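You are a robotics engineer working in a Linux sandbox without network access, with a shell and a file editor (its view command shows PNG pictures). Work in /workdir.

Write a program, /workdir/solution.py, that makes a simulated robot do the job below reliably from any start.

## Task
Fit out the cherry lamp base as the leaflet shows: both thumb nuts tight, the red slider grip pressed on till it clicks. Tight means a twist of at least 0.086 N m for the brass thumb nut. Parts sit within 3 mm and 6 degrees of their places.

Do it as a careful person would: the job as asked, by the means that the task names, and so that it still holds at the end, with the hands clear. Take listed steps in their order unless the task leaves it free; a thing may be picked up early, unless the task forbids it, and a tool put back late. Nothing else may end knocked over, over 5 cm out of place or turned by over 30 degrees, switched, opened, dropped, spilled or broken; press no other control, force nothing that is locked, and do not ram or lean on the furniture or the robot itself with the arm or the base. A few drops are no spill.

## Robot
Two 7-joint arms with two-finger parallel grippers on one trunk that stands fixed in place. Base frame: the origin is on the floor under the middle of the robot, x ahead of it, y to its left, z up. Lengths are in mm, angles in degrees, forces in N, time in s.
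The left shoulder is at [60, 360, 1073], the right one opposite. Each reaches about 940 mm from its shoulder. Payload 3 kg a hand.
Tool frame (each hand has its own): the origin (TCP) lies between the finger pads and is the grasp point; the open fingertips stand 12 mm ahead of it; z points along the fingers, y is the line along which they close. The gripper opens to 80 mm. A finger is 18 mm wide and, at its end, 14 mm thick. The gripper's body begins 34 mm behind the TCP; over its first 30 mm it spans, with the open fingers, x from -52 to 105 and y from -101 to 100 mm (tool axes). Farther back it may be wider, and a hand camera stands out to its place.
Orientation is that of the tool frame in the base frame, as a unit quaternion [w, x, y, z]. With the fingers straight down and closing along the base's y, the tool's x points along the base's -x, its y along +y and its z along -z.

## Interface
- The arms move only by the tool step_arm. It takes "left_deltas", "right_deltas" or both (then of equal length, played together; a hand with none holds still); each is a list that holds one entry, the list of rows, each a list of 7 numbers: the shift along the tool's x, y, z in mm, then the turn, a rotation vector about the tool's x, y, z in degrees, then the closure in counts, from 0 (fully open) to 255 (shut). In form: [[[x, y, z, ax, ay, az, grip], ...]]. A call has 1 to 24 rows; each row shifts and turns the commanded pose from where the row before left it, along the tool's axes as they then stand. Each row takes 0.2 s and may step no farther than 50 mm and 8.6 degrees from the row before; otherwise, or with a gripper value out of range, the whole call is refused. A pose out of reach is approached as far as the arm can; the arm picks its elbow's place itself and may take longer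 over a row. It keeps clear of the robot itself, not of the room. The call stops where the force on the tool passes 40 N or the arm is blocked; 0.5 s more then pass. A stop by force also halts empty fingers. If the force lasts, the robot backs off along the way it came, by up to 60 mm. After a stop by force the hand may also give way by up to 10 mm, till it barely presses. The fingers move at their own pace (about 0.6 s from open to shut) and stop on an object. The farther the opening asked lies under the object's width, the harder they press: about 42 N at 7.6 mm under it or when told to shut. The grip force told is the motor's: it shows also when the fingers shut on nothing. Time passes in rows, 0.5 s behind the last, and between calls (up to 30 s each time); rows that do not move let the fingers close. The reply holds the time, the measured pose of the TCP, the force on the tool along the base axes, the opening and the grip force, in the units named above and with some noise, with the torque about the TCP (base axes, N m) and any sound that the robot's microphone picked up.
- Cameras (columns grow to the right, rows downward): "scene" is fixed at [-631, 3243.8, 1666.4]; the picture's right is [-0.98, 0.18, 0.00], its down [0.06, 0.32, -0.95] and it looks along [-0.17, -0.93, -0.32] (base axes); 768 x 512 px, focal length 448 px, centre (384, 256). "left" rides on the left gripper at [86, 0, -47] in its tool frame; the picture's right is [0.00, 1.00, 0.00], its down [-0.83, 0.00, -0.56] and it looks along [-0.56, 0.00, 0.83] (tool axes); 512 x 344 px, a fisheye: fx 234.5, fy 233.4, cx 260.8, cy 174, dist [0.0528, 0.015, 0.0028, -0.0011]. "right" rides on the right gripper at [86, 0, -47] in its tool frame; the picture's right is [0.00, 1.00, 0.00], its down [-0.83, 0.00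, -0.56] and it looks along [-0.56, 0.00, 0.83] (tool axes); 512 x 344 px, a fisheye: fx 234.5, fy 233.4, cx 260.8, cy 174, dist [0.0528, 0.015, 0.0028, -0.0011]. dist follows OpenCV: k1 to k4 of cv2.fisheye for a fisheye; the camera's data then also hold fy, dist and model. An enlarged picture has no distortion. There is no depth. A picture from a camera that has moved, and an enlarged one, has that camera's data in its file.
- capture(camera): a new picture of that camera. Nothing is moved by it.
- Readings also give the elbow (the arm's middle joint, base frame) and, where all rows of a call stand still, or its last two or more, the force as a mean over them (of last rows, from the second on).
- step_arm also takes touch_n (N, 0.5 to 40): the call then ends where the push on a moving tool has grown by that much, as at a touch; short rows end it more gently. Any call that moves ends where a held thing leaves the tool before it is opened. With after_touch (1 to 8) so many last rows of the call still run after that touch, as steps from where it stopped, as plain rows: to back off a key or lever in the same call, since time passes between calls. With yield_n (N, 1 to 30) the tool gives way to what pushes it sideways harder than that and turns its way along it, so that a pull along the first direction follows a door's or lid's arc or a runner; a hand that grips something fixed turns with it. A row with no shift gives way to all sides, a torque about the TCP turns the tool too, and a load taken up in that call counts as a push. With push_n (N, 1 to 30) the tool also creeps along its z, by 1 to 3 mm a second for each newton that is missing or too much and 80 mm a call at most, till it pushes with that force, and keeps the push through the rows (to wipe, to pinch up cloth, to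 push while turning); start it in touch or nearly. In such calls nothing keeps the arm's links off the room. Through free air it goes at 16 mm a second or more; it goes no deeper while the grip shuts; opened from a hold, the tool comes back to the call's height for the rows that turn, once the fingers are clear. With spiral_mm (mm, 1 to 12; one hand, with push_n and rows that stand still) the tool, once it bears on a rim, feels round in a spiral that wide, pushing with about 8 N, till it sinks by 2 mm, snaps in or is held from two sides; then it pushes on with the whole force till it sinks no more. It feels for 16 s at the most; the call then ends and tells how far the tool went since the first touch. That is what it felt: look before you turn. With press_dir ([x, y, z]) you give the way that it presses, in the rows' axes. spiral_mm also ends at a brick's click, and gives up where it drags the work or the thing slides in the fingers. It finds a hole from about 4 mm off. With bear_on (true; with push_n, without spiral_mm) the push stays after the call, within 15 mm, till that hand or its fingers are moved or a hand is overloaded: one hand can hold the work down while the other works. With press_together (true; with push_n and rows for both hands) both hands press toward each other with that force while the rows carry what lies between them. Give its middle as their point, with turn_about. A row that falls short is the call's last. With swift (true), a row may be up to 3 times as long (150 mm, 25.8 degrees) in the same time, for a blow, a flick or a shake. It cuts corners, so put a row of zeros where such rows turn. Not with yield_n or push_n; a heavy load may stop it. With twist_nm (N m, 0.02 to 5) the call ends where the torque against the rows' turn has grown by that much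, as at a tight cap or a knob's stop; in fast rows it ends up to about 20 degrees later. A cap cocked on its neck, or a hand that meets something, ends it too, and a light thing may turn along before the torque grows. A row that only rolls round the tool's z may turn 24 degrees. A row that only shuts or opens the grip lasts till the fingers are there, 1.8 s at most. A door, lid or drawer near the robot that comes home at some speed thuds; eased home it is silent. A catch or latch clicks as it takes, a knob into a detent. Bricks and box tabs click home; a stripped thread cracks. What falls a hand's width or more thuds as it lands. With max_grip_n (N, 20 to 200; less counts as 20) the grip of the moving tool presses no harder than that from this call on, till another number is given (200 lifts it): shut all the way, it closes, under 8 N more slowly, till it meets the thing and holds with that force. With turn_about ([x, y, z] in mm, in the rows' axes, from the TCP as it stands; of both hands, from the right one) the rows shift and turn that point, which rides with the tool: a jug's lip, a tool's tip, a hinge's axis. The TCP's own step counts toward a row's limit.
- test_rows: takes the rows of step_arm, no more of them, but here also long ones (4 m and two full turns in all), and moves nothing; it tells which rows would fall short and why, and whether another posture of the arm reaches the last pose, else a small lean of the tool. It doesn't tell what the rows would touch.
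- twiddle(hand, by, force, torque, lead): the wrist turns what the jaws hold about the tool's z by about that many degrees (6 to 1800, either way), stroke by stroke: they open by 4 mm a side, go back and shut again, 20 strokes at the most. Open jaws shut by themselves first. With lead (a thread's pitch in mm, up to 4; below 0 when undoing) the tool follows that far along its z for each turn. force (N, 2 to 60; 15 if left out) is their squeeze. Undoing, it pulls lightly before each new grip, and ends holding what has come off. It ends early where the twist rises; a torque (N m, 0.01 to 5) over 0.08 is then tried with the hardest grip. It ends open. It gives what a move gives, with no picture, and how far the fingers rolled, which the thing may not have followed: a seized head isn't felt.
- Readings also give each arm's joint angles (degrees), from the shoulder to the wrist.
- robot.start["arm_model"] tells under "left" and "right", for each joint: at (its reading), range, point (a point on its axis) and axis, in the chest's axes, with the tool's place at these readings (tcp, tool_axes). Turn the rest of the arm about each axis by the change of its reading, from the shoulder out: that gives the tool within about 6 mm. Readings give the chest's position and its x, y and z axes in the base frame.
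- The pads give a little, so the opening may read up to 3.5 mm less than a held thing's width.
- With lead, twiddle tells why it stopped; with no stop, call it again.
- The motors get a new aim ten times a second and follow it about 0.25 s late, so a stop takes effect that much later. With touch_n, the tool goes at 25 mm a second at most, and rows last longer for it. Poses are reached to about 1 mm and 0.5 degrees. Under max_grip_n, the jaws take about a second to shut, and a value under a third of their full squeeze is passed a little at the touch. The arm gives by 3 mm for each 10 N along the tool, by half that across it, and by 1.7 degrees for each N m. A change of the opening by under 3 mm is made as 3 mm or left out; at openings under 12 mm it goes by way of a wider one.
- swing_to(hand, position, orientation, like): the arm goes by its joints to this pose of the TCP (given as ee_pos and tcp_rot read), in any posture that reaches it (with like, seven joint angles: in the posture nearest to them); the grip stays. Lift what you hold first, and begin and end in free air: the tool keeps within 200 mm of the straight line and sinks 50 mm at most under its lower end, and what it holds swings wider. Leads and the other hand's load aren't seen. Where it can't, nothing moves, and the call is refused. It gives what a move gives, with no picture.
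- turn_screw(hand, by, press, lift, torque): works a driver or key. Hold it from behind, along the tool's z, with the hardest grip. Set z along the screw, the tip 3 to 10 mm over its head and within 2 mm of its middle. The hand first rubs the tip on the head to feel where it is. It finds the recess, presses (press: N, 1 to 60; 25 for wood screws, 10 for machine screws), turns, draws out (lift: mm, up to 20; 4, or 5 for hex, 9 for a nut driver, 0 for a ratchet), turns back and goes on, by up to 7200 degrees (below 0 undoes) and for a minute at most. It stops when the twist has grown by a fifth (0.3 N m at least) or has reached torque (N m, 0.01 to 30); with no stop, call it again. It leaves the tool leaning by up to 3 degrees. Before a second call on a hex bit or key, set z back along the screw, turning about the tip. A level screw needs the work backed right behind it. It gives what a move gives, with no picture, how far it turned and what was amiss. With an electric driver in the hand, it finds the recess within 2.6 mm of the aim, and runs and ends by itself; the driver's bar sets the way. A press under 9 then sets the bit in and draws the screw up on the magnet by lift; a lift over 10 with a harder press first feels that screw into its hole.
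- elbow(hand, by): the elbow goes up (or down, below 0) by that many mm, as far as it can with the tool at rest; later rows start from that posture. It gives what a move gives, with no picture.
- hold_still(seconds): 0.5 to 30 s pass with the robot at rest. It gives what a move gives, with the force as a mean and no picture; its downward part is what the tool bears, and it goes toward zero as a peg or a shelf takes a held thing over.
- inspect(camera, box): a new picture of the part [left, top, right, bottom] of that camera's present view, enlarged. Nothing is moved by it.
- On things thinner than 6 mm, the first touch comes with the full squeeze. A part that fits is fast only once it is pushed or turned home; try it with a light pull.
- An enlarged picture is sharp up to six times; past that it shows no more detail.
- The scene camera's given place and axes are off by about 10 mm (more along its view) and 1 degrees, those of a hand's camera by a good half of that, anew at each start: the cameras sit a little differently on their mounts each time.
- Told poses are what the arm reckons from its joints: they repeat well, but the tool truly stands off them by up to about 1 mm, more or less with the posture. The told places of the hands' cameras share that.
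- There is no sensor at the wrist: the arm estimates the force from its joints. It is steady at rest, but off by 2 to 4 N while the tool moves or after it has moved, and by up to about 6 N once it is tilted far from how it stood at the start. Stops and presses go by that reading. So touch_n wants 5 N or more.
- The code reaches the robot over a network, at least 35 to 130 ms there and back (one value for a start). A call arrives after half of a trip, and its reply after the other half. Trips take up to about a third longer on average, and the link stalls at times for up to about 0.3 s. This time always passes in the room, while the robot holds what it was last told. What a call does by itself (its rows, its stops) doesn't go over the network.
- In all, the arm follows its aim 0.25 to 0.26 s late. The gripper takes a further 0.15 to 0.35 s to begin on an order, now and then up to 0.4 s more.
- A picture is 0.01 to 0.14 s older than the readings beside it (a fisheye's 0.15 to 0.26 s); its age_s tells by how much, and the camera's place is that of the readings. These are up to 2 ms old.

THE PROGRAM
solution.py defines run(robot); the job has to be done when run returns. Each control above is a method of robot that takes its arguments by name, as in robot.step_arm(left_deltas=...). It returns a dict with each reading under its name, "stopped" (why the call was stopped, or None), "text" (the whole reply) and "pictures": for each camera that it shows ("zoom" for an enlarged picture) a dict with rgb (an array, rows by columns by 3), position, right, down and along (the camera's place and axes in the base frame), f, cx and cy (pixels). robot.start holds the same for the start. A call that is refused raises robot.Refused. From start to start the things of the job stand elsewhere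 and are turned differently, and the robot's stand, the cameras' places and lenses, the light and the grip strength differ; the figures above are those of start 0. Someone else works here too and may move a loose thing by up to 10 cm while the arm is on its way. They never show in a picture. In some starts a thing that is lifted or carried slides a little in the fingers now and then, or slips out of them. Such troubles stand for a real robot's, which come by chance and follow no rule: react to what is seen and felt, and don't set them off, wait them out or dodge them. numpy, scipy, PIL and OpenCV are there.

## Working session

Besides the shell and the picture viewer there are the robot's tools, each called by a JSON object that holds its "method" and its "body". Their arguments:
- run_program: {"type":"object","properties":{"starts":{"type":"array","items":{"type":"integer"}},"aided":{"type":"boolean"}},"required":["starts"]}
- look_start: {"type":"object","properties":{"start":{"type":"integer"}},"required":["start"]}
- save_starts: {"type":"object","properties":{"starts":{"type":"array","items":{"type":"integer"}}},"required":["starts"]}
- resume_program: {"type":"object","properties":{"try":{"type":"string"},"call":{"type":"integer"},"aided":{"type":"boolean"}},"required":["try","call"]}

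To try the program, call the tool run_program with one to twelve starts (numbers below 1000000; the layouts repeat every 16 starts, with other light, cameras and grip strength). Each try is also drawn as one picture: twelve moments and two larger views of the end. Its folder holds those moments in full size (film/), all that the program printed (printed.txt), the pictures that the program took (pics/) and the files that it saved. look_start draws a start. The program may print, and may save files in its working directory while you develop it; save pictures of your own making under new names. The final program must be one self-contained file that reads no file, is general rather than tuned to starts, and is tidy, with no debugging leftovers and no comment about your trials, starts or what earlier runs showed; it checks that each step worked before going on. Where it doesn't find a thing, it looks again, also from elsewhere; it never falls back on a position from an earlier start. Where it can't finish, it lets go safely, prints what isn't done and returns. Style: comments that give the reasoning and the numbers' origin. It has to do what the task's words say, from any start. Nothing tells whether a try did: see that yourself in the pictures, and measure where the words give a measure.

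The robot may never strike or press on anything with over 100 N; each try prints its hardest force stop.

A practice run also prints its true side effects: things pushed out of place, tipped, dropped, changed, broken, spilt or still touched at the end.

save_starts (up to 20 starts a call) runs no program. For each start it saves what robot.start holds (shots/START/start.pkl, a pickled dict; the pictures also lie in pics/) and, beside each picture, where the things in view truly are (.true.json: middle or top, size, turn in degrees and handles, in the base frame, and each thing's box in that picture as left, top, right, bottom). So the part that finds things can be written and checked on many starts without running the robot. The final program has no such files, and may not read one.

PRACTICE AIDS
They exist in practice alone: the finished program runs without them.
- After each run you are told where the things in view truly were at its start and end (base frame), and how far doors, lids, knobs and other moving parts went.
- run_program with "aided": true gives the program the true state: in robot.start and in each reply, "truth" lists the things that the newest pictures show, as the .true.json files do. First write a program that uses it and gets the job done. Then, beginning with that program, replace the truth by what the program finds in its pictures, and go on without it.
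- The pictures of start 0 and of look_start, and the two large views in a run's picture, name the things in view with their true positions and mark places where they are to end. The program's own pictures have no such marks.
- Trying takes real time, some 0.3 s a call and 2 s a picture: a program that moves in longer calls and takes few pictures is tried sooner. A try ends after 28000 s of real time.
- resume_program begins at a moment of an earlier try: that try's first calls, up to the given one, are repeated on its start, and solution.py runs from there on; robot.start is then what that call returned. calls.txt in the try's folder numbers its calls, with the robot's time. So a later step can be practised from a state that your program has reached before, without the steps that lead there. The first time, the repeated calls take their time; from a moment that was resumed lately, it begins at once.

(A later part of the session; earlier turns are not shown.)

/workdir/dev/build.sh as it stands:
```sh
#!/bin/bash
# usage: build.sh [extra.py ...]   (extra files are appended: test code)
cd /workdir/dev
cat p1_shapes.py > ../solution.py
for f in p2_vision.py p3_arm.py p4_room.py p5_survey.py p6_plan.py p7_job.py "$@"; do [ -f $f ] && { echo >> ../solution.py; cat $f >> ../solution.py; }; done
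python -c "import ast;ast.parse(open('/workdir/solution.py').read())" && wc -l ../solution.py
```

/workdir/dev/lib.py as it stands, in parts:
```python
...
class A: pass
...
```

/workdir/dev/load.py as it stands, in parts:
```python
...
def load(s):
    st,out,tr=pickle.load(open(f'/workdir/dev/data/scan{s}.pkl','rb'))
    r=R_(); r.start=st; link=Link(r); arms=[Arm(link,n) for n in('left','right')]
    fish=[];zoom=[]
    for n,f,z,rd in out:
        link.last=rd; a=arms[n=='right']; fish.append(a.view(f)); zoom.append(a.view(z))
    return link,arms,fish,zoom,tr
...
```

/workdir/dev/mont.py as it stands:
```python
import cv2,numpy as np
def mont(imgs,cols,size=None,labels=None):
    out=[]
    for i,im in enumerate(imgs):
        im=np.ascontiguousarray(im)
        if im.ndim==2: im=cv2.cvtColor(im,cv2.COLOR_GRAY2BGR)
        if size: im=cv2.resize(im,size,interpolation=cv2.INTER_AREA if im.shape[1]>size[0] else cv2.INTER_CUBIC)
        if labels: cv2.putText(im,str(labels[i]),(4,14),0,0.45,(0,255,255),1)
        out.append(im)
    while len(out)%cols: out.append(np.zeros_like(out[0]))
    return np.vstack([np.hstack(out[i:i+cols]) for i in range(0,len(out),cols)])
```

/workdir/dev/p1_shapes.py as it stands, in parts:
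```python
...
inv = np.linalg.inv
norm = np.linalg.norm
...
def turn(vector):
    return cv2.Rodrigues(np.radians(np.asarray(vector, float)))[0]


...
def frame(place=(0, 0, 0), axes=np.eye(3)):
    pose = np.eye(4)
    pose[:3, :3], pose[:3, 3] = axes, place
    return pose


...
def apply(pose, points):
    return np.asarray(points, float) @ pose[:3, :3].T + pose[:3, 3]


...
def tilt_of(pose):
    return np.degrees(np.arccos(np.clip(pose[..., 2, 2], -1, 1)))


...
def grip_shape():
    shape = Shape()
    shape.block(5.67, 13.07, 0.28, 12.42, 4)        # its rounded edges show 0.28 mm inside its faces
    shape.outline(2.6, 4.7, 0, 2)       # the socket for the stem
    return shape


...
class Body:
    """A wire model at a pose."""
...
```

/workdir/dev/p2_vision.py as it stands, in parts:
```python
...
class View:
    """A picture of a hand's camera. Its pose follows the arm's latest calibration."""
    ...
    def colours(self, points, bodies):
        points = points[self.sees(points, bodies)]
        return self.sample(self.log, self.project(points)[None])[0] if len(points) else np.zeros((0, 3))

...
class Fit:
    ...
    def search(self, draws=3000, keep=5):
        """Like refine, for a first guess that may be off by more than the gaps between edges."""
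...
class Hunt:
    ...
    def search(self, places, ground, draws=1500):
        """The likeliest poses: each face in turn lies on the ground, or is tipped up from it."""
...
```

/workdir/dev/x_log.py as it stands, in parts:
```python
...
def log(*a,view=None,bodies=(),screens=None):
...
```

```bash
cd /workdir/dev && cat p6_plan.py; cat x_log.py x_hunt.py t10.py t_hunt0.py t21.py
```

```text
# ------------------------------------------------------------------------------ planning

# Near the bench, the camera touches at a lean of 38 to its side, the gripper's body at 52 to the other.
LEAN_LIMITS = (-48, 35)
FACES = [frame(axes=turn(way)) for way in ((0, 0, 0), (0, 90, 0), (0, -90, 0), (90, 0, 0), (-90, 0, 0), (180, 0, 0))]
# The part is taken at `pose` and brought to `goal`, which is its seat if the way is `final`.
Way = namedtuple("Way", "merit arm grasp pose goal final")


def joined(first, second):
    """The merit of a way whose ends have these merits: the worse one counts most."""
    return np.minimum(first, second) + 0.2 * (first + second)


def quarters(pose):
    """By how many quarter turns a part is off upright."""
    return round(tilt_of(pose) / 90)


def landing(part, tool):
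    """The face on which a part, held at `tool`, is best set down, as the pose in which it then rests.

    Also the turn by which it will be off that pose as it is let go. None if it can't be set down.
    """
    across = tool[:3, 1]
    for face in FACES:
        up = face[2, :3]
        ahead = np.cross(across, up)
        lean = np.degrees(np.arctan2(tool[:3, 2] @ ahead, -tool[:3, 2] @ up))
        off = lean - np.clip(lean, *LEAN_LIMITS)
        tips_at = np.degrees(np.arctan2(abs(ahead) @ part.size, abs(up) @ part.size))
        if abs(across @ up) < 0.3 and abs(off) <= min(0.6 * tips_at, 26 if up[2] > 0.5 else 10):
            return face, frame(axes=turn(off * across))
    return None


def grounded(part, pose, tool=None):
    """The pose at the height at which the part, or the fingers that hold it, come down on z = 0."""
    points = Body(part.shape, pose).outline(0)
    if tool is not None:
        points = np.r_[points, apply(pose @ tool, finger_points(40)) - (0, 0, 1.2)]
    return raised(pose, -points[:, 2].min())


def toppled(part, pose):
    """The pose in which a part comes to rest on the bench, when it is let go a little off level."""
    face = max(FACES, key=lambda face: face[2, :3] @ pose[2, :3])
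    return raised(grounded(part, flat(*pose[:2, 3], 0, yaw_of(pose @ inv(face))) @ face), BENCH_Z)


class Planner:
    """Chooses arm and grasp such that the hand has room both where a part is and where it goes."""

    def __init__(self, survey):
        self.survey, self.room = survey, survey.room
        self.shunned = []       # poses of a hand at which something went wrong

    def grazes(self, part, grasp, hand):
        """Whether the open hand, on its way down, would meet the part itself."""
        points = apply(grasp.tool, np.r_[finger_points(jaws_for(grasp.width)), HAND])
        points = points[norm(points, axis=1) < 90]
        up = (grasp.tool @ inv(hand) @ upright(hand))[:3, 2]
        return part.shape.hides(points, points + HOVER * up, -1.8).any()

    def rate(self, arm, part, poses, grasps, enough=np.inf):
        """The merit of each grasp on the part at each pose: 10 at best, -inf where it can't be had.

        Clearance counts most, then an upright hand; from the robot's side the camera has the best
        light. The costly tests stop once `enough` grasps have passed them. No `part` is given where
        the hand holds it already.
        """
        tools, widths, costs, _ = (np.array(column * len(poses)) for column in zip(*grasps))
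        hands = np.repeat(poses, len(grasps), 0) @ tools
        lean = 180 - tilt_of(hands)
        merit = -0.1 * lean - 1.2 * (lean > 4.5) - 0.4 * hands[:, :2, 0] @ self.room.bench.pose[:2, 0] - costs
        for hand in self.shunned:
            merit -= 1.5 * (norm((hands - hand)[:, :3] * (45, 45, 45, 1), axis=(1, 2)) < 30)
        merit[(lean > 52) | (abs(hands[:, 2, 1]) > 0.65)] = -np.inf
        for width in set(widths):
            some = np.isfinite(merit) & (widths == width)
            kept = self.room.clearance(hands[some], jaws_for(width))
            merit[some] += np.where(kept >= 0, 11 - 11 / kept.clip(0.75), -np.inf)
        order = np.argsort(-merit)[:np.isfinite(merit).sum()]
        passed = []
        while len(order) and len(passed) < enough:
            some, order = order[:150], order[150:]
            reached = np.isfinite(self.room.postures(arm, backed(hands[some], HOVER), hands[some])[:, 0])
            passed += [i for i in some[reached] if not (part and self.grazes(part, grasps[i % len(grasps)], hands[i]))]
        return np.where(np.isin(np.arange(len(merit)), passed), merit, -np.inf).reshape(len(poses), -1)

    def spots(self, part):
        """Roomy places on the mat; at each, poses 15 degrees apart."""
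        room = self.room
        free = ndimage.distance_transform_edt(room.heights < 1) * room.CELL
        places = apply(room.bench.pose, list(product(range(-140, 131, 10), range(-220, 271, 10), (0,))))
        gaps = free[room.cells(places)[0]] - norm(part.size) / 2
        chosen = []
        for place, gap in sorted(zip(places, gaps), key=lambda pair: -pair[1]):
            if (gap > 6 or not chosen) and len(chosen) < 14 and all(norm(place - other) > 50 for other in chosen):
                chosen.append(place)
        return np.array([flat(*place, yaw) for place in chosen for yaw in range(0, 360, 15)])

    def at_seat(self, arm, part, seat):
        """The grasps with which the arm can fit the part, the best first, each as a way without a start."""
        grasps = [grasp for grasp in part.grasps if grasp.fits]
        goals = seat @ part.turns
        merits = self.rate(arm, part, goals, grasps)
        if part.name == "thumb nut":        # the hand goes on to turn it by 120 degrees
            merits = np.min([np.roll(merits, steps, 0) for steps in (0, 4, 8)], axis=0)
        return [Way(column.max(), arm, grasp, None, goals[column.argmax()], True)
                for grasp, column in zip(grasps, merits.T) if column.max() > -np.inf]

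    def onward(self, part, rest, spots, endings):
        """How well the part could be taken on, if it were to rest so at each of the spots."""
        merit = np.full(len(spots), -np.inf)
        if quarters(rest) == 0:
            ways = [way for arm in self.survey.arms for way in [way for way in endings if way.arm is arm][:3]]
        else:       # the plainest grasps that bring it a quarter turn nearer to upright
            points = np.r_[finger_points(40), HAND]
            grasps = [grasp for grasp in part.grasps if (rest @ grasp.tool)[2, 2] < -0.6 and abs((rest @ grasp.tool)[2, 1]) < 0.05]
            grasps = [grasp for grasp in grasps for lands in [landing(part, grasp.tool)]
                      if lands and quarters(lands[0]) < quarters(rest) and apply(rest @ grasp.tool, points)[:, 2].min() > 1]
            ways = [Way(10, arm, grasp, None, None, False)
                    for arm in self.survey.arms for grasp in sorted(grasps, key=lambda grasp: grasp.cost)[:4]]
        for way in ways:
            merits = self.rate(way.arm, part, spots @ rest, [way.grasp])[:, 0]
            if quarters(rest) == 0:
                merits = merits.reshape(-1, len(part.turns), 24 // len(part.turns))
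                merits = np.broadcast_to(merits.max(1, keepdims=True), merits.shape).ravel()
            merit = np.maximum(merit, joined(merits, way.merit))
        return merit

    def change_overs(self, part, endings):
        """Ways to set the part down where, or how, it can be taken better."""
        spots, poses, onwards = self.spots(part), part.pose @ part.turns, {}
        options = [(grasp, *lands) for grasp in part.grasps for lands in [landing(part, grasp.tool)] if lands]
        for left in range(quarters(part.pose) + 2):
            some = [option for option in options if quarters(option[1]) == left]
            ways = []
            for arm in self.survey.arms if some else ():
                here = self.rate(arm, part, poses, [grasp for grasp, _, _ in some], enough=100)
                for i in np.argsort(-here.max(0))[:min(10, np.isfinite(here.max(0)).sum())]:
                    grasp, face, off = some[i]
                    if id(face) not in onwards:
                        onwards[id(face)] = self.onward(part, grounded(part, face), spots, endings)
                    onward, goals = onwards[id(face)], spots @ grounded(part, face @ off, grasp.tool)
                    merits = np.minimum(joined(here[:, i].max(), self.rate(arm, part, goals, [grasp])[:, 0]), onward)
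                    merits += 0.1 * (onward - tilt_of(face @ off @ inv(face))) - 3 - 6 * left
                    fall = goals[0, 2, 3] - (spots[0] @ grounded(part, face @ off))[2, 3]
                    merits -= 0.3 * fall + 0.003 * norm((spots - part.pose)[:, :2, 3], axis=1)
                    ways.append(Way(merits.max(), arm, grasp, poses[here[:, i].argmax()], goals[merits.argmax()], False))
            yield from ways
            if any(way.merit > -3 - 6 * left for way in ways):
                return

    def endings(self, part):
        self.room.update(self.survey.bodies(part))
        seat = raised(self.survey.base.pose @ part.seat, part.drop)
        endings = sorted((way for arm in self.survey.arms for way in self.at_seat(arm, part, seat)),
                         key=lambda way: -way.merit)
        if not endings:
            raise Trouble(f"no hand has the room and the reach to fit the {part.name}")
        return endings

    def plan(self, part):
        """The way to the part's seat or, where no grasp serves at both ends, to a place to change over."""
        endings, poses, ways = self.endings(part), part.pose @ part.turns, []
        for arm in self.survey.arms:
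            mine = [ending for ending in endings if ending.arm is arm]
            if mine and tilt_of(part.pose) < 4:
                here = self.rate(arm, part, poses, [ending.grasp for ending in mine])
                ways += [ending._replace(merit=joined(column.max(), ending.merit), pose=poses[column.argmax()])
                         for ending, column in zip(mine, here.T)]
        if not any(way.merit > 1.1 * joined(10, endings[0].merit) - 4.5 for way in ways):
            ways += self.change_overs(part, endings)
        way = max(ways, key=lambda way: way.merit, default=None)
        if way is None or way.merit == -np.inf:
            return None
        log('plan', part.name, way.arm.name, 'merit', round(way.merit, 1), 'w', way.grasp.width, 'cost', way.grasp.cost, 'at', way.grasp.tool[:3, 3].round(), 'leans', *[round(180 - tilt_of(p @ way.grasp.tool)) for p in (way.pose, way.goal)], 'yaws', *[round(yaw_of(p @ way.grasp.tool @ np.diag([-1., 1, -1, 1]))) for p in (way.pose, way.goal)], 'clear', self.room.clearance([way.pose @ way.grasp.tool, way.goal @ way.grasp.tool], jaws_for(way.grasp.width)), 'elbow', self.room.postures(way.arm, [way.pose @ way.grasp.tool, way.goal @ way.grasp.tool])[:, 2], 'to', 'seat' if way.final else (way.goal[:2, 3].round(), round(tilt_of(way.goal))))
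        return way

    def resting_place(self, arm, part):
        """A pose on a free place in which the arm can let go of the part as it holds it now."""
        self.room.update(self.survey.bodies(part))
        grasp = Grasp(inv(arm.held), arm.opening, 0, False)
        lands = landing(part, grasp.tool)
        if lands:
            goals = self.spots(part) @ grounded(part, lands[0] @ lands[1], grasp.tool)
            merits = self.rate(arm, None, goals, [grasp])[:, 0] - 0.003 * norm((goals - arm.pose)[:, :2, 3], axis=1)
            if merits.max() > -np.inf:
                return goals[merits.argmax()]
        raise Trouble(f"there is no free place for the {part.name}")

# ---- development logging
import pickle
np.set_printoptions(suppress=True,linewidth=200,precision=2)
LOG={'n':0,'link':None}
def six(p): return np.r_[p[:3,3],turn_vector(p[:3,:3])].round(2)
def log(*a,view=None,bodies=(),screens=None):
    if view is not None:
        LOG['n']+=1; k=1
        im=np.ascontiguousarray((255*(view.rgb[...,::-1]/255)**0.7).astype(np.uint8))
        for b in bodies:
            p=apply(b.pose,b.edges(view.pose[:3,3])); p=p[view.sees(p[:,::2],bodies if screens is None else screens).all(1)]
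            for q in view.project(p): cv2.polylines(im,[(q[1:4]*16).astype(np.int32)],False,(0,255,0),1,cv2.LINE_AA,4)
        cv2.imwrite(f"o{LOG['n']:03d}_{a[0]}.jpg",im[::-1,::-1])
        pickle.dump(dict(data=view.data,opening=view.opening,error=view.arm.camera_error,mount=view.arm.camera_mount,poses=[b.pose for b in bodies],what=a[:2]),open(f"o{LOG['n']:03d}_{a[0]}.pkl",'wb'))
        a=a+(f"#{LOG['n']}",)
    with open('log.txt','a') as f: print(f"[{LOG['link'].last['clock']:.0f} c{LOG['link'].calls}]" if LOG['link'] else '',*a,file=f)
_call=Link.call
def _logged(self,tool,**k):
    LOG['link']=self; self.calls=getattr(self,'calls',0)+1
    r=_call(self,tool,**k)
    t=r.get('text','')
    if r.get('heard'): log('   HEARD:',r['heard'])
    if r.get('stopped') and 'twist' not in r['stopped']: log('   STOP:',tool,r['stopped'][:90])
    return r
Link.call=_logged

class _P(pickle.Pickler):
    def persistent_id(self,o):
        if LOG['link'] is not None and o is LOG['link'].robot: return ('robot',)
        if isinstance(o,type) and globals().get(o.__name__) is o and o.__module__==Link.__module__: return ('g',o.__name__)
        if type(o).__name__=='function' and o.__module__==Link.__module__: return ('f',o.__name__)
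        return None
def checkpoint(job,name=''):
    with open(f"state_c{job.link.calls}.pkl",'wb') as f: _P(f).dump(job)
    log('checkpoint',name)
def restore(robot,path):
    class U(pickle.Unpickler):
        def persistent_load(self,p):
            return robot if p[0]=='robot' else globals().get(p[1])
    job=U(open(path,'rb')).load()
    for old,new in zip(job.parts,kit()):
        keep={k:getattr(old,k) for k in ('pose','done','misses','left_at') if hasattr(old,k)}
        old.__class__=new.__class__; old.__dict__.update(new.__dict__); old.__dict__.update(keep)
    job.link.last=robot.start; LOG['link']=job.link
    return job

_look_round=Survey.look_round
def _lr(self,place):
    views=_look_round(self,place)
    LOG['h']=LOG.get('h',0)+1
    with open(f"hunt{LOG['h']}.pkl",'wb') as f: _P(f).dump((self,views,place))
    return views
Survey.look_round=_lr
from t_hunt0 import *
sv,views,place=load(sys.argv[1])
for old,new in zip(sv.parts,kit()):
    keep={k:getattr(old,k) for k in ('pose','done','misses','left_at')}; old.__dict__.update(new.__dict__); old.__dict__.update(keep)
sv.base.shape=base_shape(); sv.look_round=lambda p:views
part=[p for p in sv.parts if not p.done][0]
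sv.hunt.__func__.__globals__['log']=lambda *a,**k:print(*a) if a[0]!='hunted' else None
print(sv.hunt(part,place)[0])
from lib import *
def load(path):
    class U(pickle.Unpickler):
        def persistent_load(self,p): return None if p[0]=='robot' else globals().get(p[1])
    return U(open(path,'rb')).load()
if sys.argv[0].endswith('t_hunt0.py'):
    sv,views,part,truth=load('/workdir/runs/035_start1/drop1.pkl')
    print(truth)
from t_hunt0 import *
import re
def crop(v,c,half,size=190,gain=True):
    p=v.project(np.array([c]))[0]; k=v.data['f']*half/norm(v.pose[:3,3]-c); s=size/2/k
    im=cv2.warpAffine(np.ascontiguousarray(v.rgb[...,::-1]),np.array([[s,0,size/2-s*p[0]],[0,s,size/2-s*p[1]]]),(size,size),flags=cv2.INTER_CUBIC)
    return (255*(im/max(1,im.max()))**0.55).astype(np.uint8)[::-1,::-1].copy()
if sys.argv[0].endswith('t21.py'):
  ims=[];names=[]
  for f in sorted(glob.glob(sys.argv[1]+'/o*_hunted.pkl')):
    x=pickle.load(open(f,'rb')); a=A(); a.camera_error=x['error']; a.camera_mount=x['mount']; v=View(x['data'],a,x['opening'])
    ims.append(crop(v,apply(x['poses'][0],(0,0,6.3)),20)); names.append(f.split('/')[-1][:4])
  cv2.imwrite('v.png',mont(ims[:48],8,(190,190),names[:48]))
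```

```bash
cd /workdir/dev && cat p7_job.py
```

```text
# ------------------------------------------------------------------------------ handling

TOUCH = 8.0         # N; the arm's estimate of the force is off by up to 6
STEP = 1.5          # of a descent by feel
HELD_BACK = 1.5     # a free arm lands within 1 mm of its aim; held back this far, it presses with 4 N
# The fits have 0.8 to 1.2 mm of play, so these shifts in the hand's x and y cover 2 mm around the aim.
SEARCH = ((0, 0), (0.9, 0), (-0.9, 0), (0, 0.9), (0, -0.9), (0.9, 0.9), (-0.9, -0.9), (0.9, -0.9), (-0.9, 0.9),
          (2, 0), (-2, 0), (0, 1.8), (0, -1.8))
# Spreads of a held part's pose about the pads: x level and along them, y from pad to pad, z up.
JUST_GRIPPED = (0.4, 0.8, 0.4, 0.4, 0.6, 1.0)
SHIFTED = (4.0, 0.8, 0.4, 0.4, 0.6, 1.0)        # moved on the bench while the hand came down; needs clear proof
CARRIED = (0.25, 0.2, 3.0, 0.3, 4.0, 0.4)       # it can slide down or swing about the pads
PITCH = 0.7         # of the studs' M4 thread; a nut runs down in six turns
TIGHTEN = 0.12      # N m; the task's 0.086 with room for the error of the wrist's estimate
ATTEMPTS = 8        # for each part


class Job:
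    """Fits the parts one after the other."""

    def __init__(self, link, parts):
        self.link, self.parts = link, parts
        self.arms = [Arm(link, name) for name in ("left", "right")]
        self.survey = Survey(self.arms, parts)
        self.room, self.base = self.survey.room, self.survey.base
        self.planner = Planner(self.survey)
        self.trying = []        # the poses of a hand that the present step counts on

    def fitted(self):
        return [part for part in self.parts if part.done]

    def off_seat(self, part, pose):
        """How far a pose is beside the seat and over it, and by how much it is turned from it."""
        off = inv(self.base.pose @ part.seat) @ pose
        turned = tilt_of(off) if part.round else min(norm(turn_vector(axes)) for axes in (off @ part.turns)[:, :3, :3])
        return norm(off[:2, 3]), off[2, 3], turned

    def in_place(self, part, pose):
        """The task allows 3 mm and 6 degrees; the rest is for the error of the measurement."""
        beside, over, turned = self.off_seat(part, pose)
        return np.hypot(beside, over) < 2.5 and turned < 4

    # Looking

    def sight(self, arm, part):
        """Takes a close look at a part that lies free; says whether it is there."""
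        view = arm.zoom_on(part.outline(12))
        pivot = frame(part.pose[:3, 3])
        seen = Pivoted(part.shape, pivot, inv(pivot) @ part.pose)
        support = Fit([view], [(seen, part.spread(LEVEL))], self.survey.bodies(part)).search()
        log('sight', part.name, round(support, 2), six(inv(pivot) @ seen.pose), view=view, bodies=[seen])
        found = Body(part.shape, seen.pose @ seen.inner)
        # A glare can take the colour from brass, so edges that leave no doubt are enough.
        if support < (SEEN if self.survey.coloured_like(part, found, [view]) else 0.55):
            return False
        part.pose = found.pose
        return True

    def look_at_load(self, arm, part, spread):
        """Measures how the part sits between the pads; says whether it was seen there.

        One picture tells little about depth, so the fit may only move the part as it can have moved.
        """
        if not arm.holding:
            raise Trouble(f"the {part.name} has slipped out of the fingers")
        view = arm.zoom_on(Body(part.shape, arm.pose @ arm.held).outline(6), most=344)
        pads = upright(view.tool @ frame((0, 0, 8)))
        fits = []
        for allowed in [spread] + [SHIFTED] * (spread is JUST_GRIPPED):
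            seen = Pivoted(part.shape, pads, inv(pads) @ view.tool @ arm.held)
            fits.append((Fit([view], [(seen, part.spread(allowed))]).search(), seen))
        support, seen = fits[0]
        if fits[-1][0] > support + 0.08 and norm((fits[-1][1].pose - pads)[:3, 3]) > 2.5:
            support, seen = fits[-1]
        log('load', part.name, round(support, 2), six(inv(pads) @ seen.pose), arm.opening, *(['WIDE' if seen is fits[1][1] else 'w', round(fits[1][0] - fits[0][0], 2), six(inv(pads) @ fits[1][1].pose)[0]] if len(fits) > 1 else []), view=view, bodies=[seen])
        if support > SEEN:
            arm.hold(part, inv(view.tool) @ seen.pose @ seen.inner)
        return support > SEEN

    def check_load(self, arm, part):
        if not self.look_at_load(arm, part, CARRIED):
            raise Trouble(f"the {part.name} does not sit in the fingers as it should")

    def look_at_base(self, arm, part):
        """Measures the base from over the seat, where the arm's own errors are those of the fitting."""
        view = arm.zoom_on(self.survey.base_middle(), most=300)
        screens = [*self.fitted(), Body(part.shape, self.base.pose @ part.seat if arm.held is None else arm.pose @ arm.held)]
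        seen = Body(self.base.shape, self.base.pose)
        support = Fit([view], [(seen, (1.5, 1.5, 0.05, 0.02, 0.02, 0.6))], screens).search()
        if support < 0.45:
            support = Fit([view], [(seen, (6, 6, 0.05, 0.02, 0.02, 3))], screens).search()
        log('base', round(support, 2), six(inv(self.base.pose) @ seen.pose), view=view, bodies=[seen], screens=screens + [seen])
        if support < SEEN:
            self.survey.stale = True
            raise Trouble("the lamp base is not where it was")
        self.survey.move_base(seen.pose)

    def look_at_stem(self, arm, part):
        """The slider's stem shares the module's play on the studs; returns where it is on the base."""
        stem = Body(stem_shape(), self.base.pose)
        view = arm.zoom_on(stem.outline(8))
        support = Fit([view], [(stem, (0.8, 0.8, 0.2, 0.02, 0.02, 0.3))], [Body(part.shape, arm.pose @ arm.held)]).search()
        log('stem', round(support, 2), six(inv(self.base.pose) @ stem.pose), view=view, bodies=[stem])
        return frame((inv(self.base.pose) @ stem.pose)[:3, 3] * (1, 1, 0) * (support > 0.4))

    def seated(self, arm, part):
        """Whether the pictures show the part in its seat; fitting it may have shifted the light base."""
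        self.look_at_base(arm, part)
        seen = Body(part.shape, self.base.pose @ part.seat)
        view = arm.zoom_on(seen.outline(8), most=344)
        others = [self.base, *self.fitted()]
        support = Fit([view], [(seen, part.spread((0.7, 0.7, 2, 1.5, 1.5, 1.5)))], others).search()
        log('check', part.name, round(support, 2), six(inv(self.base.pose @ part.seat) @ seen.pose), self.survey.coloured_like(part, seen, [view]), view=view, bodies=[seen], screens=others + [seen])
        part.pose = seen.pose if support > SEEN and self.in_place(part, seen.pose) else None
        return part.pose is not None

    # Moving

    def rise(self, arm, by=HOVER):
        """Draws the hand up, the first stretch with care: what it holds may be hooked on something."""
        start = arm.pose
        stopped = arm.line(backed(start, 14), 5, touch_n=1.5 * TOUCH) or arm.line(backed(start, by), 12)
        if stopped:
            self.let_go(arm)
            raise Trouble(f"the {arm.name} hand was stopped on its way up: {stopped}")

    def feel_down(self, arm, goal, mouth):
        """Lowers the hand to `goal`, the last stretch step by step; returns how far above it stuck.

        The told pose shows a touch far sooner than the estimated force. Above `mouth` the hand is
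        still free, and its aim is corrected by what it missed the last step by.
        """
        up = upright(goal)[:3, 2]

        def miss(height):
            return (arm.pose - backed(goal, height))[:3, 3]
        heights = np.arange(0, mouth + 2.5 * STEP, STEP)[::-1]
        if miss(heights[0]) @ up < 25 or not arm.line(backed(goal, heights[0] + 20), 12, touch_n=TOUCH):
            arm.line(backed(goal, heights[0] + STEP), 5, touch_n=TOUCH)
        bias, lags = np.zeros(3), []
        for height in heights:
            missed, free = miss(height + STEP), height + STEP > mouth
            lags.append(round(missed @ up, 1))
            if missed @ up - free * bias @ up > HELD_BACK * (1 + free) or (arm.held is not None and not arm.holding):
                break
            bias -= 0.5 * free * missed
            arm.line(frame(bias) @ backed(goal, height))
        log('down', miss(0).round(1), arm.reading('force'), *lags)
        return miss(0) @ up

    def tips_over_seat(self, arm, part, height):
        """The hand's pose, turned as it is, with the fingertips (12 mm ahead of the TCP) that high over the seat."""
        place = apply(self.base.pose @ part.seat, (0, 0, height + 12))
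        return hand_down(place, yaw_of(arm.aim @ hand_down((0, 0, 0))))

    def ease(self, arm):
        """Takes any downward push off the hand: fingertips that slide on a thin rim under load catch hard."""
        push = (arm.pose - arm.aim)[2, 3]
        if push > 0:
            arm.line(raised(arm.aim, push + 0.5))

    def let_go(self, arm):
        self.ease(arm)
        arm.open_to(jaws_for(arm.opening))
        arm.hold(None, None)

    def hover(self, arm, hand, width):
        """Brings an empty hand over a pose, open for a part of that width."""
        self.room.update(self.survey.bodies())
        self.room.park(self.room.other(arm))
        arm.open_to(jaws_for(width))
        self.room.travel(arm, hand, HOVER)

    def approach(self, part):
        """Brings a hand over the part, wherever that lies by now. Returns the way planned for it."""
        for _ in range(4):
            self.survey.locate(part)
            way = self.planner.plan(part)
            if way is None:
                part.lose()
                raise Trouble(f"no hand has the room and the reach to take the {part.name}")
            part.pose = way.pose
            self.trying = [way.pose @ way.grasp.tool]
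            self.hover(way.arm, way.pose @ way.grasp.tool, way.grasp.width)
            if not self.sight(way.arm, part):
                part.lose()
            elif norm((part.pose - way.pose)[:3, 3]) < 3:
                return way
        raise Trouble(f"the {part.name} is never where it was seen")

    def pick(self, part):
        way = self.approach(part)
        arm, grasp, pose = way.arm, way.grasp, part.pose
        part.pose, part.left_at = None, pose[:3, 3]
        short = self.feel_down(arm, pose @ grasp.tool, 0)
        if short > 2:
            raise Trouble(f"the fingers landed {short:.0f} mm too high at the {part.name}")
        self.ease(arm)
        arm.open_to(0, max_grip_n=part.squeeze)
        log('closed', arm.opening, grasp.width, arm.reading('grasp_force'))
        if abs(arm.opening - grasp.width + 1) > 3:      # the pads give a little
            raise Trouble(f"the fingers closed to {arm.opening:.1f} mm on the {part.name}, not to {grasp.width}")
        held = inv(arm.pose) @ pose
        held[1, 3] -= apply(held, grasp.tool[:3, 3])[1]     # the closing fingers have centred it
        arm.gripped = arm.opening
        arm.hold(part, held)
        self.look_at_load(arm, part, JUST_GRIPPED)      # it may be hidden here; it is checked again later
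        self.room.update(self.survey.bodies())
        self.rise(arm)
        return way

    def carry(self, arm, part, goal):
        """Brings the part in the hand over `goal`."""
        self.trying = [goal @ inv(arm.held)]
        self.room.travel(arm, goal @ inv(arm.held), HOVER)

    def put_down(self, arm, part, goal):
        short = self.feel_down(arm, raised(goal @ inv(arm.held), -0.3), 3)
        # Which way up a part has landed is checked by a new search, once it should be upright.
        sure = arm.holding and short < 2 and (tilt_of(goal) < 6 or quarters(goal))
        part.pose = toppled(part, goal) if sure else None
        self.let_go(arm)
        self.rise(arm)

    def bring(self, part):
        """Gets the part over its seat. Returns the arm, and the pose on the base to lower it to."""
        for _ in range(6):
            way = self.pick(part)
            on_base = inv(self.base.pose) @ way.goal
            self.carry(way.arm, part, way.goal)
            self.check_load(way.arm, part)
            if way.final:
                self.look_at_base(way.arm, part)
                return way.arm, on_base
            self.put_down(way.arm, part, way.goal)
        raise Trouble(f"no grasp on the {part.name} leaves room at its seat")

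    def insert(self, arm, part, on_base, taken):
        """Lowers the part till `taken` says that it has gone in, trying round about the aim."""
        for x, y in SEARCH:
            hand = self.base.pose @ on_base @ inv(arm.held)
            across = hand[:3, 1]
            if taken(frame(x * np.cross(across, (0, 0, 1)) + y * across) @ hand):
                return
            arm.line(raised(arm.pose, 6), 3)
            self.check_load(arm, part)      # the touch may have tipped it
        raise Trouble(f"the {part.name} does not go into its place")

    # The three kinds of fitting

    def lay_in(self, arm, part, on_base):
        """A part that catches on anything does so 8 mm or more over its seat."""
        if part.name == "switch plate":     # it has to pass the studs and the insert, which has play of its own
            insert = inv(self.base.pose) @ self.fitted()[-1].pose
            on_base = flat(*0.5 * insert[:2, 3], 0, 0.5 * wrap(yaw_of(insert), 180)) @ on_base
        self.insert(arm, part, on_base, lambda hand: self.feel_down(arm, hand, part.mouth - part.drop) < 4)
        self.let_go(arm)

    def screw_on(self, arm, part, on_base):
        def caught(hand):
            """Turns the nut on the stud's tip. Once the thread has taken it, it resists a light pull."""
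            self.feel_down(arm, raised(hand, -1.7), 1.7)        # the arm's give makes 4 N of the 1.7 mm
            end = arm.aim @ arm.held @ flat(0, 0, 0, -120) @ inv(arm.held)
            arm.line(end)
            touch = arm.pose
            arm.line(raised(touch, 3), 2)       # about 5 N; at 11 the base begins to tip
            lifted = (arm.pose - touch)[2, 3]
            log('pull', round(lifted, 1), arm.reading('force'))
            if lifted < 1.2:
                arm.line(raised(end, 1.7))
            return lifted < 1.2
        self.insert(arm, part, on_base, caught)
        self.twiddle(arm, part, 90, 15)
        arm.hold(None, None)
        self.run_down(arm, part, part.mouth - PITCH / 2)

    def twiddle(self, arm, part, by, squeeze):
        """Turns the nut. Where the hand strays meanwhile, the light base goes with it."""
        start = arm.pose
        rolled, stopped = arm.twiddle(by, squeeze)
        self.survey.move_base(frame((arm.pose - start)[:3, 3] * (1, 1, 0)) @ self.base.pose)
        log('twiddle', rolled, stopped, (arm.pose - start)[:2, 3].round(1), (arm.pose - self.base.pose @ part.seat)[:3, 3].round(1))
        if stopped and "twist" not in stopped:
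            raise Trouble(f"the {part.name} was lost while turning it: {stopped}")
        return rolled, stopped

    def run_down(self, arm, part, over):
        """Screws down a nut that stands `over` its seat between the open fingers, and tightens it."""
        due, stops = over / PITCH * 360, 0
        # The twist is a noisy estimate. Two stops count once the turns are made, four in a row before.
        while stops < (2 if due < 180 else 4):
            if due < -3 * 360:
                raise Trouble(f"the {part.name} turns on without getting tight")
            # The fingertips sweep over the insert, whose top is 2.6 mm up the seated nut. They are kept
            # 5 mm up the nut, and set anew for each call, as the hand's height wanders by a millimetre.
            self.feel_down(arm, self.tips_over_seat(arm, part, max(due, 0) / 360 * PITCH + 5), 0)
            rolled, stopped = self.twiddle(arm, part, *((min(720, due - 120), 15) if due > 240 else (240, 40)))
            due -= max(rolled, 10)
            stops = stops + 1 if stopped else stops * (due < 180)
        # A last stroke with the hardest grip: the pads only slip at well over the twist asked for.
        arm.open_to(0, max_grip_n=part.squeeze)
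        arm.rows([(0, 0, 0, 0, 0, 4)] * 8)
        log('stroke', arm.opening, arm.reading('grasp_force'))
        self.let_go(arm)

    def press(self, arm):
        """Pushes straight down till the click; push fits go home under 25 N or less."""
        start = arm.pose
        for depth in np.arange(2, 23, 2):       # the arm gives by 1 mm for each 1.7 N
            if self.link.clicked or arm.reading("force")[2] > 32 or arm.line(raised(start, -depth), 1):
                break
        log('press', depth, self.link.clicked, arm.reading('force'), (arm.pose - start)[:3, 3].round(1))
        arm.line(start, 5)

    def snap_on(self, arm, part, on_base):
        on_base = self.look_at_stem(arm, part) @ on_base
        self.link.clicked = False
        self.insert(arm, part, on_base, lambda hand: self.feel_down(arm, raised(hand, 1.5), part.mouth - 1.5) < 2)
        self.press(arm)
        self.let_go(arm)
        if not self.link.clicked:       # it has slid up between the pads
            self.rise(arm, 25)
            self.press_on_top(arm, part)

    def press_on_top(self, arm, part):
        """Presses the grip home with the tips of the shut fingers, which stand over it."""
        arm.open_to(0)
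        self.feel_down(arm, self.tips_over_seat(arm, part, part.height), part.mouth)
        self.press(arm)
        if not self.link.clicked:
            raise Trouble(f"the {part.name} has not clicked")

    def go_on_with(self, part, over):
        """Finishes a nut or the grip that is found on its stud or stem already. Returns the arm."""
        way = self.planner.endings(part)[0]
        self.trying = [way.goal @ way.grasp.tool]
        self.hover(way.arm, way.goal @ way.grasp.tool, way.grasp.width)
        self.look_at_base(way.arm, part)
        part.pose = None
        if part.name == "thumb nut":
            self.run_down(way.arm, part, np.clip(over, 0, part.mouth))
        elif not self.link.clicked:
            self.press_on_top(way.arm, part)
        return way.arm

    def fit(self, part):
        self.survey.locate(part)
        finish = {"thumb nut": self.screw_on, "slider grip": self.snap_on}.get(part.name)
        beside, over, turned = self.off_seat(part, part.pose)
        if not finish and self.in_place(part, part.pose):
            return
        # Within 7 mm of the seat there is no room beside the stud or stem: the part is on it.
        if finish and beside < 7 and over < part.mouth + 1 and turned < 10:
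            arm = self.go_on_with(part, over)
        else:
            arm, on_base = self.bring(part)
            (finish or self.lay_in)(arm, part, on_base)
        part.left_at = apply(self.base.pose, part.seat[:3, 3])
        self.rise(arm)
        if not self.seated(arm, part):
            raise Trouble(f"the {part.name} is not seen to sit in its place")

    def free_hands(self, part):
        """After a setback: sets down what a hand still holds, and lifts the hands clear."""
        for arm in self.arms:
            if arm.holding:
                if arm.pose[2, 3] < HIGH - 60:
                    self.rise(arm, 50)
                goal = self.planner.resting_place(arm, part)
                self.carry(arm, part, goal)
                self.put_down(arm, part, goal)
            elif arm.pose[2, 3] < HIGH - 60:
                self.let_go(arm)
                self.rise(arm)
            arm.hold(None, None)

    def work(self):
        """Returns at the first part that will not go on, since the later ones would cover its place."""
        for part in [part for part in self.parts if not part.done]:
            self.link.clicked = False
            for attempts_left in range(ATTEMPTS, -1, -1):
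                try:
                    self.free_hands(part)
                    if attempts_left:
                        self.fit(part)
                        part.done = True
                        checkpoint(self, part.name)
                        break
                except Trouble as trouble:
                    print(f"Setback: {trouble}.")
                    checkpoint(self, f'TROUBLE {trouble}')
                    self.planner.shunned += self.trying
                    self.trying = []
            if not part.done:
                return
            self.planner.shunned = []

    def leave(self):
        """Clears the hands from the work. A part for which no place was found is let go just over what is below."""
        for arm in self.arms:
            if arm.holding:
                arm.line(raised(arm.pose, BENCH_Z - arm.pose[2, 3]), 5, touch_n=TOUCH)
                self.let_go(arm)
                self.rise(arm)
        self.room.update(self.survey.bodies())
        for arm in self.arms:
            self.room.park(arm)


def run(robot):
    parts = kit()
    try:
        job = Job(Link(robot), parts)
        job.work()
        job.leave()
    except Trouble as trouble:
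        print(f"Stopped: {trouble}.")
    missing = [part.name for part in parts if not part.done]
    print(f"Not done: {', '.join(missing)}." if missing else "The lamp base is fitted out.")
```

```bash
cd /workdir/dev && cat lib.py && ./build.sh x_log.py x_hunt.py && cat > t22.py <<'EOF'
from t21 import *
def groups(d,name='slider grip'):
    gs=[]
    for f in sorted(glob.glob(d+'/o*_hunted.pkl')):
        x=pickle.load(open(f,'rb'))
        if x['what'][1]!=name: continue
        a=A(); a.camera_error=x['error']; a.camera_mount=x['mount']; v=View(x['data'],a,x['opening'])
        if gs and abs(gs[-1][1]-x['poses'][0]).max()<1e-9: gs[-1][2].append(v)
        else: gs.append([f.split('/')[-1][:4],x['poses'][0],[v]])
    return gs
if sys.argv[0].endswith('t22.py'):
  sh=grip_shape(); mid=np.array([0,0,6.35])
  inner=np.array([(x,y,0) for x in (-1.3,0,1.3) for y in (-3,-1.5,0,1.5,3)])
  outer=np.array([(x,s*y,0) for x in (-2,0,2) for y in (7.5,9,10.5) for s in (-1,1)])
  for d in sys.argv[1:]:
    for n,pose,views in groups(d):
        out=[]
        for k in range(4):
            p=pose@frame(mid,turn((0,90*k,0)))@frame(-mid); b=Body(sh,p); r=[]
            for v in views:
                e=apply(inv(p),v.pose[:3,3]); c=-e[2]/norm(e)
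                if c>0.1:
                    i,o=v.colours(apply(p,inner),[]),v.colours(apply(p,outer),[])
                    if len(i) and len(o): r.append(f'{np.median(o[:,0])-np.median(i[:,0]):.2f}({c:.2f})')
            out.append(f't{tilt_of(p):.0f}: '+' '.join(r))
        print(d[-8:],n,len(views),' | '.join(out))
EOF
grep -l "hunt slider grip" ../runs/*/log.txt; python t22.py ../runs/047_start82 ../runs/047_start76
```

```text
import pickle,numpy as np,sys,cv2,glob,subprocess
sys.path.insert(0,'/workdir/dev')
from mont import mont
src=''.join(open('/workdir/dev/'+f).read()+'\n' for f in ('p1_shapes.py','p2_vision.py','p3_arm.py','p4_room.py','p5_survey.py','p6_plan.py','p7_job.py','x_log.py'))
__name__='sol'
exec(compile(src,'sol','exec'),globals())
class R: start=None
def overlay(view,bodies,screens=None):
    im=np.ascontiguousarray((255*(view.rgb[...,::-1]/255)**0.7).astype(np.uint8))
    for b in bodies:
        p=apply(b.pose,b.edges(view.pose[:3,3])); p=p[view.sees(p[:,::2],bodies if screens is None else screens).all(1)]
        for q in view.project(p): cv2.polylines(im,[(q[1:4]*16).astype(np.int32)],False,(0,255,0),1,cv2.LINE_AA,4)
    return im[::-1,::-1]
class A: pass
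def lv(run,n):
    f=glob.glob(f'/workdir/runs/{run:03d}_*/o{n:03d}_*.pkl')[0]; d=pickle.load(open(f,'rb'))
    a=A(); a.camera_error=d['error']; a.camera_mount=d['mount']
    return View(d['data'],a,d['opening']),d
log=lambda *a,**k:print(*a)
View.__getattr__=lambda s,k: np.array(s.__dict__['rgb'].shape[1::-1]) if k=='size' else object.__getattribute__(s,k)
2325 ../solution.py
../runs/036_start0/log.txt
../runs/037_start1/log.txt
../runs/047_start76/log.txt
../runs/047_start82/log.txt
../runs/048_start82/log.txt
_start82 o042 4 t90:  | t179: 0.01(0.77) -0.02(0.74) -0.01(0.53) -0.00(0.93) | t90: -0.08(0.61) -0.01(0.58) -0.02(0.47) | t1: 
_start82 o049 4 t91: 0.01(0.42) | t179: -0.04(0.90) -0.05(0.89) -0.00(0.96) 0.04(0.90) | t89: 0.58(0.41) | t1: 
_start82 o056 4 t178: 0.61(0.90) 0.58(0.90) 1.06(0.96) 1.33(0.88) | t91: 0.03(0.42) | t2:  | t89: 0.00(0.38)
_start82 o063 4 t90: 0.04(0.35) 0.15(0.11) | t1:  | t90: 0.15(0.12) 0.49(0.39) | t179: -0.08(0.90) -0.03(0.91) -0.01(0.96) 0.06(0.88)
_start82 o070 4 t178: 0.67(0.90) 0.53(0.90) 1.01(0.96) 1.14(0.88) | t90: 0.06(0.39) | t2:  | t90: -0.04(0.37) 0.06(0.11)
_start82 o080 4 t89: -0.03(0.40) | t179: -0.04(0.90) -0.06(0.90) -0.01(0.96) 0.05(0.89) | t91: 0.02(0.42) | t1: 
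_start82 o087 4 t90: 0.35(0.25) 0.29(0.19) | t1:  | t90: 0.03(0.27) 0.03(0.27) | t179: -0.00(0.89) -0.08(0.90) 0.00(0.97) 0.02(0.88)
_start82 o094 4 t89: -0.02(0.39) | t2:  | t91: 0.04(0.41) | t178: -0.04(0.90) -0.06(0.90) 0.01(0.96) 0.03(0.88)
_start82 o101 4 t89: 0.02(0.27) 0.14(0.16) | t2:  | t91: 0.01(0.25) 0.02(0.31) | t178: -0.07(0.89) -0.06(0.91) -0.00(0.97) 0.03(0.88)
_start82 o108 4 t90: 0.03(0.39) | t179: -0.05(0.90) -0.05(0.89) -0.00(0.96) 0.05(0.89) | t90: -0.04(0.40) 0.06(0.10) | t1: 
_start82 o115 4 t88: 0.24(0.26) 0.26(0.17) | t178: -0.06(0.90) -0.05(0.91) -0.01(0.96) 0.00(0.87) | t92: -0.01(0.26) 0.01(0.30) | t2: 
_start82 o122 4 t89: 0.02(0.39) | t179: -0.04(0.90) -0.07(0.90) -0.01(0.96) 0.04(0.88) | t91: -0.00(0.42) | t1: 
_start82 o129 4 t89: 0.15(0.27) 0.24(0.16) | t1:  | t91: -0.01(0.24) 0.05(0.31) | t179: -0.04(0.89) -0.04(0.91) -0.01(0.97) 0.03(0.88)
_start82 o136 4 t88: -0.01(0.14) -0.02(0.38) | t178: -0.02(0.90) -0.03(0.90) -0.01(0.97) 0.05(0.88) | t92: 0.04(0.42) | t2: 
_start82 o146 4 t88: -0.02(0.30) 0.22(0.12) | t2:  | t92: -0.02(0.19) -0.00(0.37) | t178: -0.05(0.90) -0.07(0.91) -0.02(0.97) 0.01(0.87)
_start82 o153 4 t0:  | t90: -0.01(0.30) -0.08(0.18) | t180: -0.03(0.89) -0.07(0.89) 0.01(0.97) 0.06(0.89) | t90: 0.01(0.21) 0.02(0.31)
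_start76 o055 4 t92: 0.02(0.44) | t178: 0.01(0.90) -0.02(0.89) -0.01(0.88) -0.03(0.88) | t88: 0.03(0.39) | t2: 
_start76 o062 4 t87: 0.25(0.33) 0.30(0.20) | t3:  | t93: -0.05(0.14) -0.01(0.41) | t177: -0.01(0.88) -0.01(0.91) -0.01(0.90) 0.01(0.87)
_start76 o066 4 t92: -0.02(0.13) -0.01(0.39) | t178: -0.01(0.88) 0.01(0.90) 0.01(0.90) 0.01(0.88) | t88: 0.35(0.34) 0.10(0.22) | t2: 
_start76 o070 4 t88: 0.21(0.23) | t3:  | t92: 0.00(0.14) 0.04(0.50) | t177: 0.01(0.68) 0.03(0.80) -0.00(1.00) -0.00(0.80)
```

```bash
cd /workdir/runs && grep -h "" /dev/null; python - <<'EOF'
import glob,re,numpy as np,collections
rows=[]
for f in sorted(glob.glob('04[0178]_*/log.txt')):
    for l in open(f):
        m=re.search(r'load (.*?) ([\d.]+) \[(.*?)\] ([\d.]+) (.*)#(\d+)',l)
        if m and not m.group(5).strip():
            v=np.array(m.group(3).split(),float); rows.append((m.group(1),float(m.group(2)),v,f.split('/')[0],m.group(6)))
by=collections.defaultdict(list)
for r in rows: by[r[0]].append(r[2][2])
for k,v in by.items(): print(k,len(v),np.percentile(v,(0,5,25,50,75,95,100)).round(2))
for r in rows:
    if r[2][2]>0.9: print(r)
EOF
```

```text
pocket liner 59 [-4.77 -3.68 -0.12  0.01  0.08  0.28  0.4 ]
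dimmer module 40 [-5.35 -3.82 -0.15 -0.    0.16  0.39  0.57]
dimmer insert 47 [-2.35 -1.9  -0.09 -0.01  0.06  0.18  0.42]
switch plate 93 [-2.39 -0.12 -0.03  0.03  0.07  0.35  0.67]
thumb nut 96 [-2.19 -0.84 -0.02  0.    0.03  0.14  3.72]
slider grip 64 [-1.47 -0.79 -0.01  0.08  0.36  2.11  3.66]
pierced dome 30 [-0.17 -0.08 -0.02  0.02  0.09  0.14  1.87]
('thumb nut', 0.68, array([ 0.02, -0.02,  2.62,  0.  ,  1.42, -0.  ]), '040_start56', '54')
('thumb nut', 0.23, array([ 0.02,  0.04,  3.72, -0.02,  0.73,  0.  ]), '040_start61', '38')
('pierced dome', 0.47, array([-0.05, -0.04,  1.87, -0.02, -1.21, -0.  ]), '040_start61', '62')
('slider grip', 0.38, array([-0.  ,  0.04,  1.96,  0.01,  0.43, -0.05]), '047_start76', '54')
('slider grip', 0.61, array([-0.06,  0.01,  2.59,  0.  ,  1.93, -0.02]), '047_start76', '61')
('slider grip', 0.8, array([-0.05, -0.02,  1.13, -0.  ,  0.73,  0.02]), '047_start82', '79')
('slider grip', 0.52, array([ 0.08,  0.  ,  2.13, -0.  ,  0.93,  0.03]), '047_start82', '86')
('slider grip', 0.61, array([ 0.1 , -0.02,  1.04, -0.01,  7.08,  0.09]), '047_start82', '100')
('slider grip', 0.6, array([-0.14, -0.04,  1.63,  0.01,  0.7 , -0.05]), '047_start82', '114')
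('slider grip', 0.52, array([ 0.1 , -0.02,  2.27, -0.02,  1.2 ,  0.14]), '047_start82', '128')
('slider grip', 0.55, array([ 0.04,  0.  ,  0.92, -0.  ,  0.87,  0.04]), '047_start82', '145')
('slider grip', 0.75, array([ 0.16, -0.02,  2.02, -0.  , -2.27,  0.02]), '048_start82', '7')
('slider grip', 0.7, array([ 0.02,  0.01,  3.66,  0.  , -3.64,  0.1 ]), '048_start82', '29')
```

```bash
cd /workdir/dev && cat mo.py | head -30; python mo.py 47:82:85,86,127,128 48:82:6,7,28,29 ; grep -n "#8[4-6]$\|#12[6-8]$" ../runs/047_start82/log.txt | cut -c1-170; grep -n -B3 "#7$\|#29$" ../runs/048_start82/log.txt | cut -c1-190
```

```text
import sys,glob,cv2
from mont import mont
fs=[]
for a in sys.argv[1:]:
    r,s,ns=a.split(':')
    fs+=[glob.glob(f'/workdir/runs/{int(r):03d}_start{s}/o{int(n):03d}_*.jpg')[0] for n in ns.split(',')]
cols=4 if len(fs)>6 else 3
cv2.imwrite('/workdir/dev/v.png',mont([cv2.imread(f) for f in fs],cols,(380,380) if cols==4 else (480,480),[f.split('/')[-2][4:]+' '+f.split('/')[-1][:-4] for f in fs]))
308:[1308 c661] sight slider grip 0.59 [-1.1  -0.75  0.06 -0.    0.    0.44] #84
311:[1318 c670] load slider grip 0.4 [ 4.47  0.1   0.29  0.01 -0.34 -0.  ] 26.3 WIDE 0.16 4.47 #85
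312:[1327 c676] load slider grip 0.52 [ 0.08  0.    2.13 -0.    0.93  0.03] 26.3 #86
495:[1815 c924] sight slider grip 0.67 [-1.02 -0.64  0.06  0.   -0.    1.59] #126
498:[1824 c933] load slider grip 0.39 [ 3.32 -0.23  0.19 -0.07 -0.2   0.1 ] 26.2 WIDE 0.09 3.32 #127
499:[1834 c939] load slider grip 0.52 [ 0.1  -0.02  2.27 -0.02  1.2   0.14] 26.2 #128
27-[1312 c662] down [-0.1  0.3  0.5] [1.4, -0.6, 1.2] -0.8 -0.3 0.2
28-[1314 c664] closed 26.3 26.7 32.2
29-[1315 c666] load slider grip 0.38 [ 0.13 -0.21  0.41  0.01  0.03 -0.04] 26.3 w 0.01 3.76 #6
30:[1325 c672] load slider grip 0.75 [ 0.16 -0.02  2.02 -0.   -2.27  0.02] 26.3 #7
--
99-[1482 c765] down [ 0.3 -0.5  0.3] [0.9, -1.2, 0.8] 0.3 0.4 -0.0
100-[1483 c767] closed 26.0 26.7 31.8
101-[1485 c769] load slider grip 0.25 [-0.01  0.41 -0.01  0.05  0.   -0.07] 26.0 w -0.02 -0.35 #28
102:[1495 c775] load slider grip 0.7 [ 0.02  0.01  3.66  0.   -3.64  0.1 ] 26.0 #29
```

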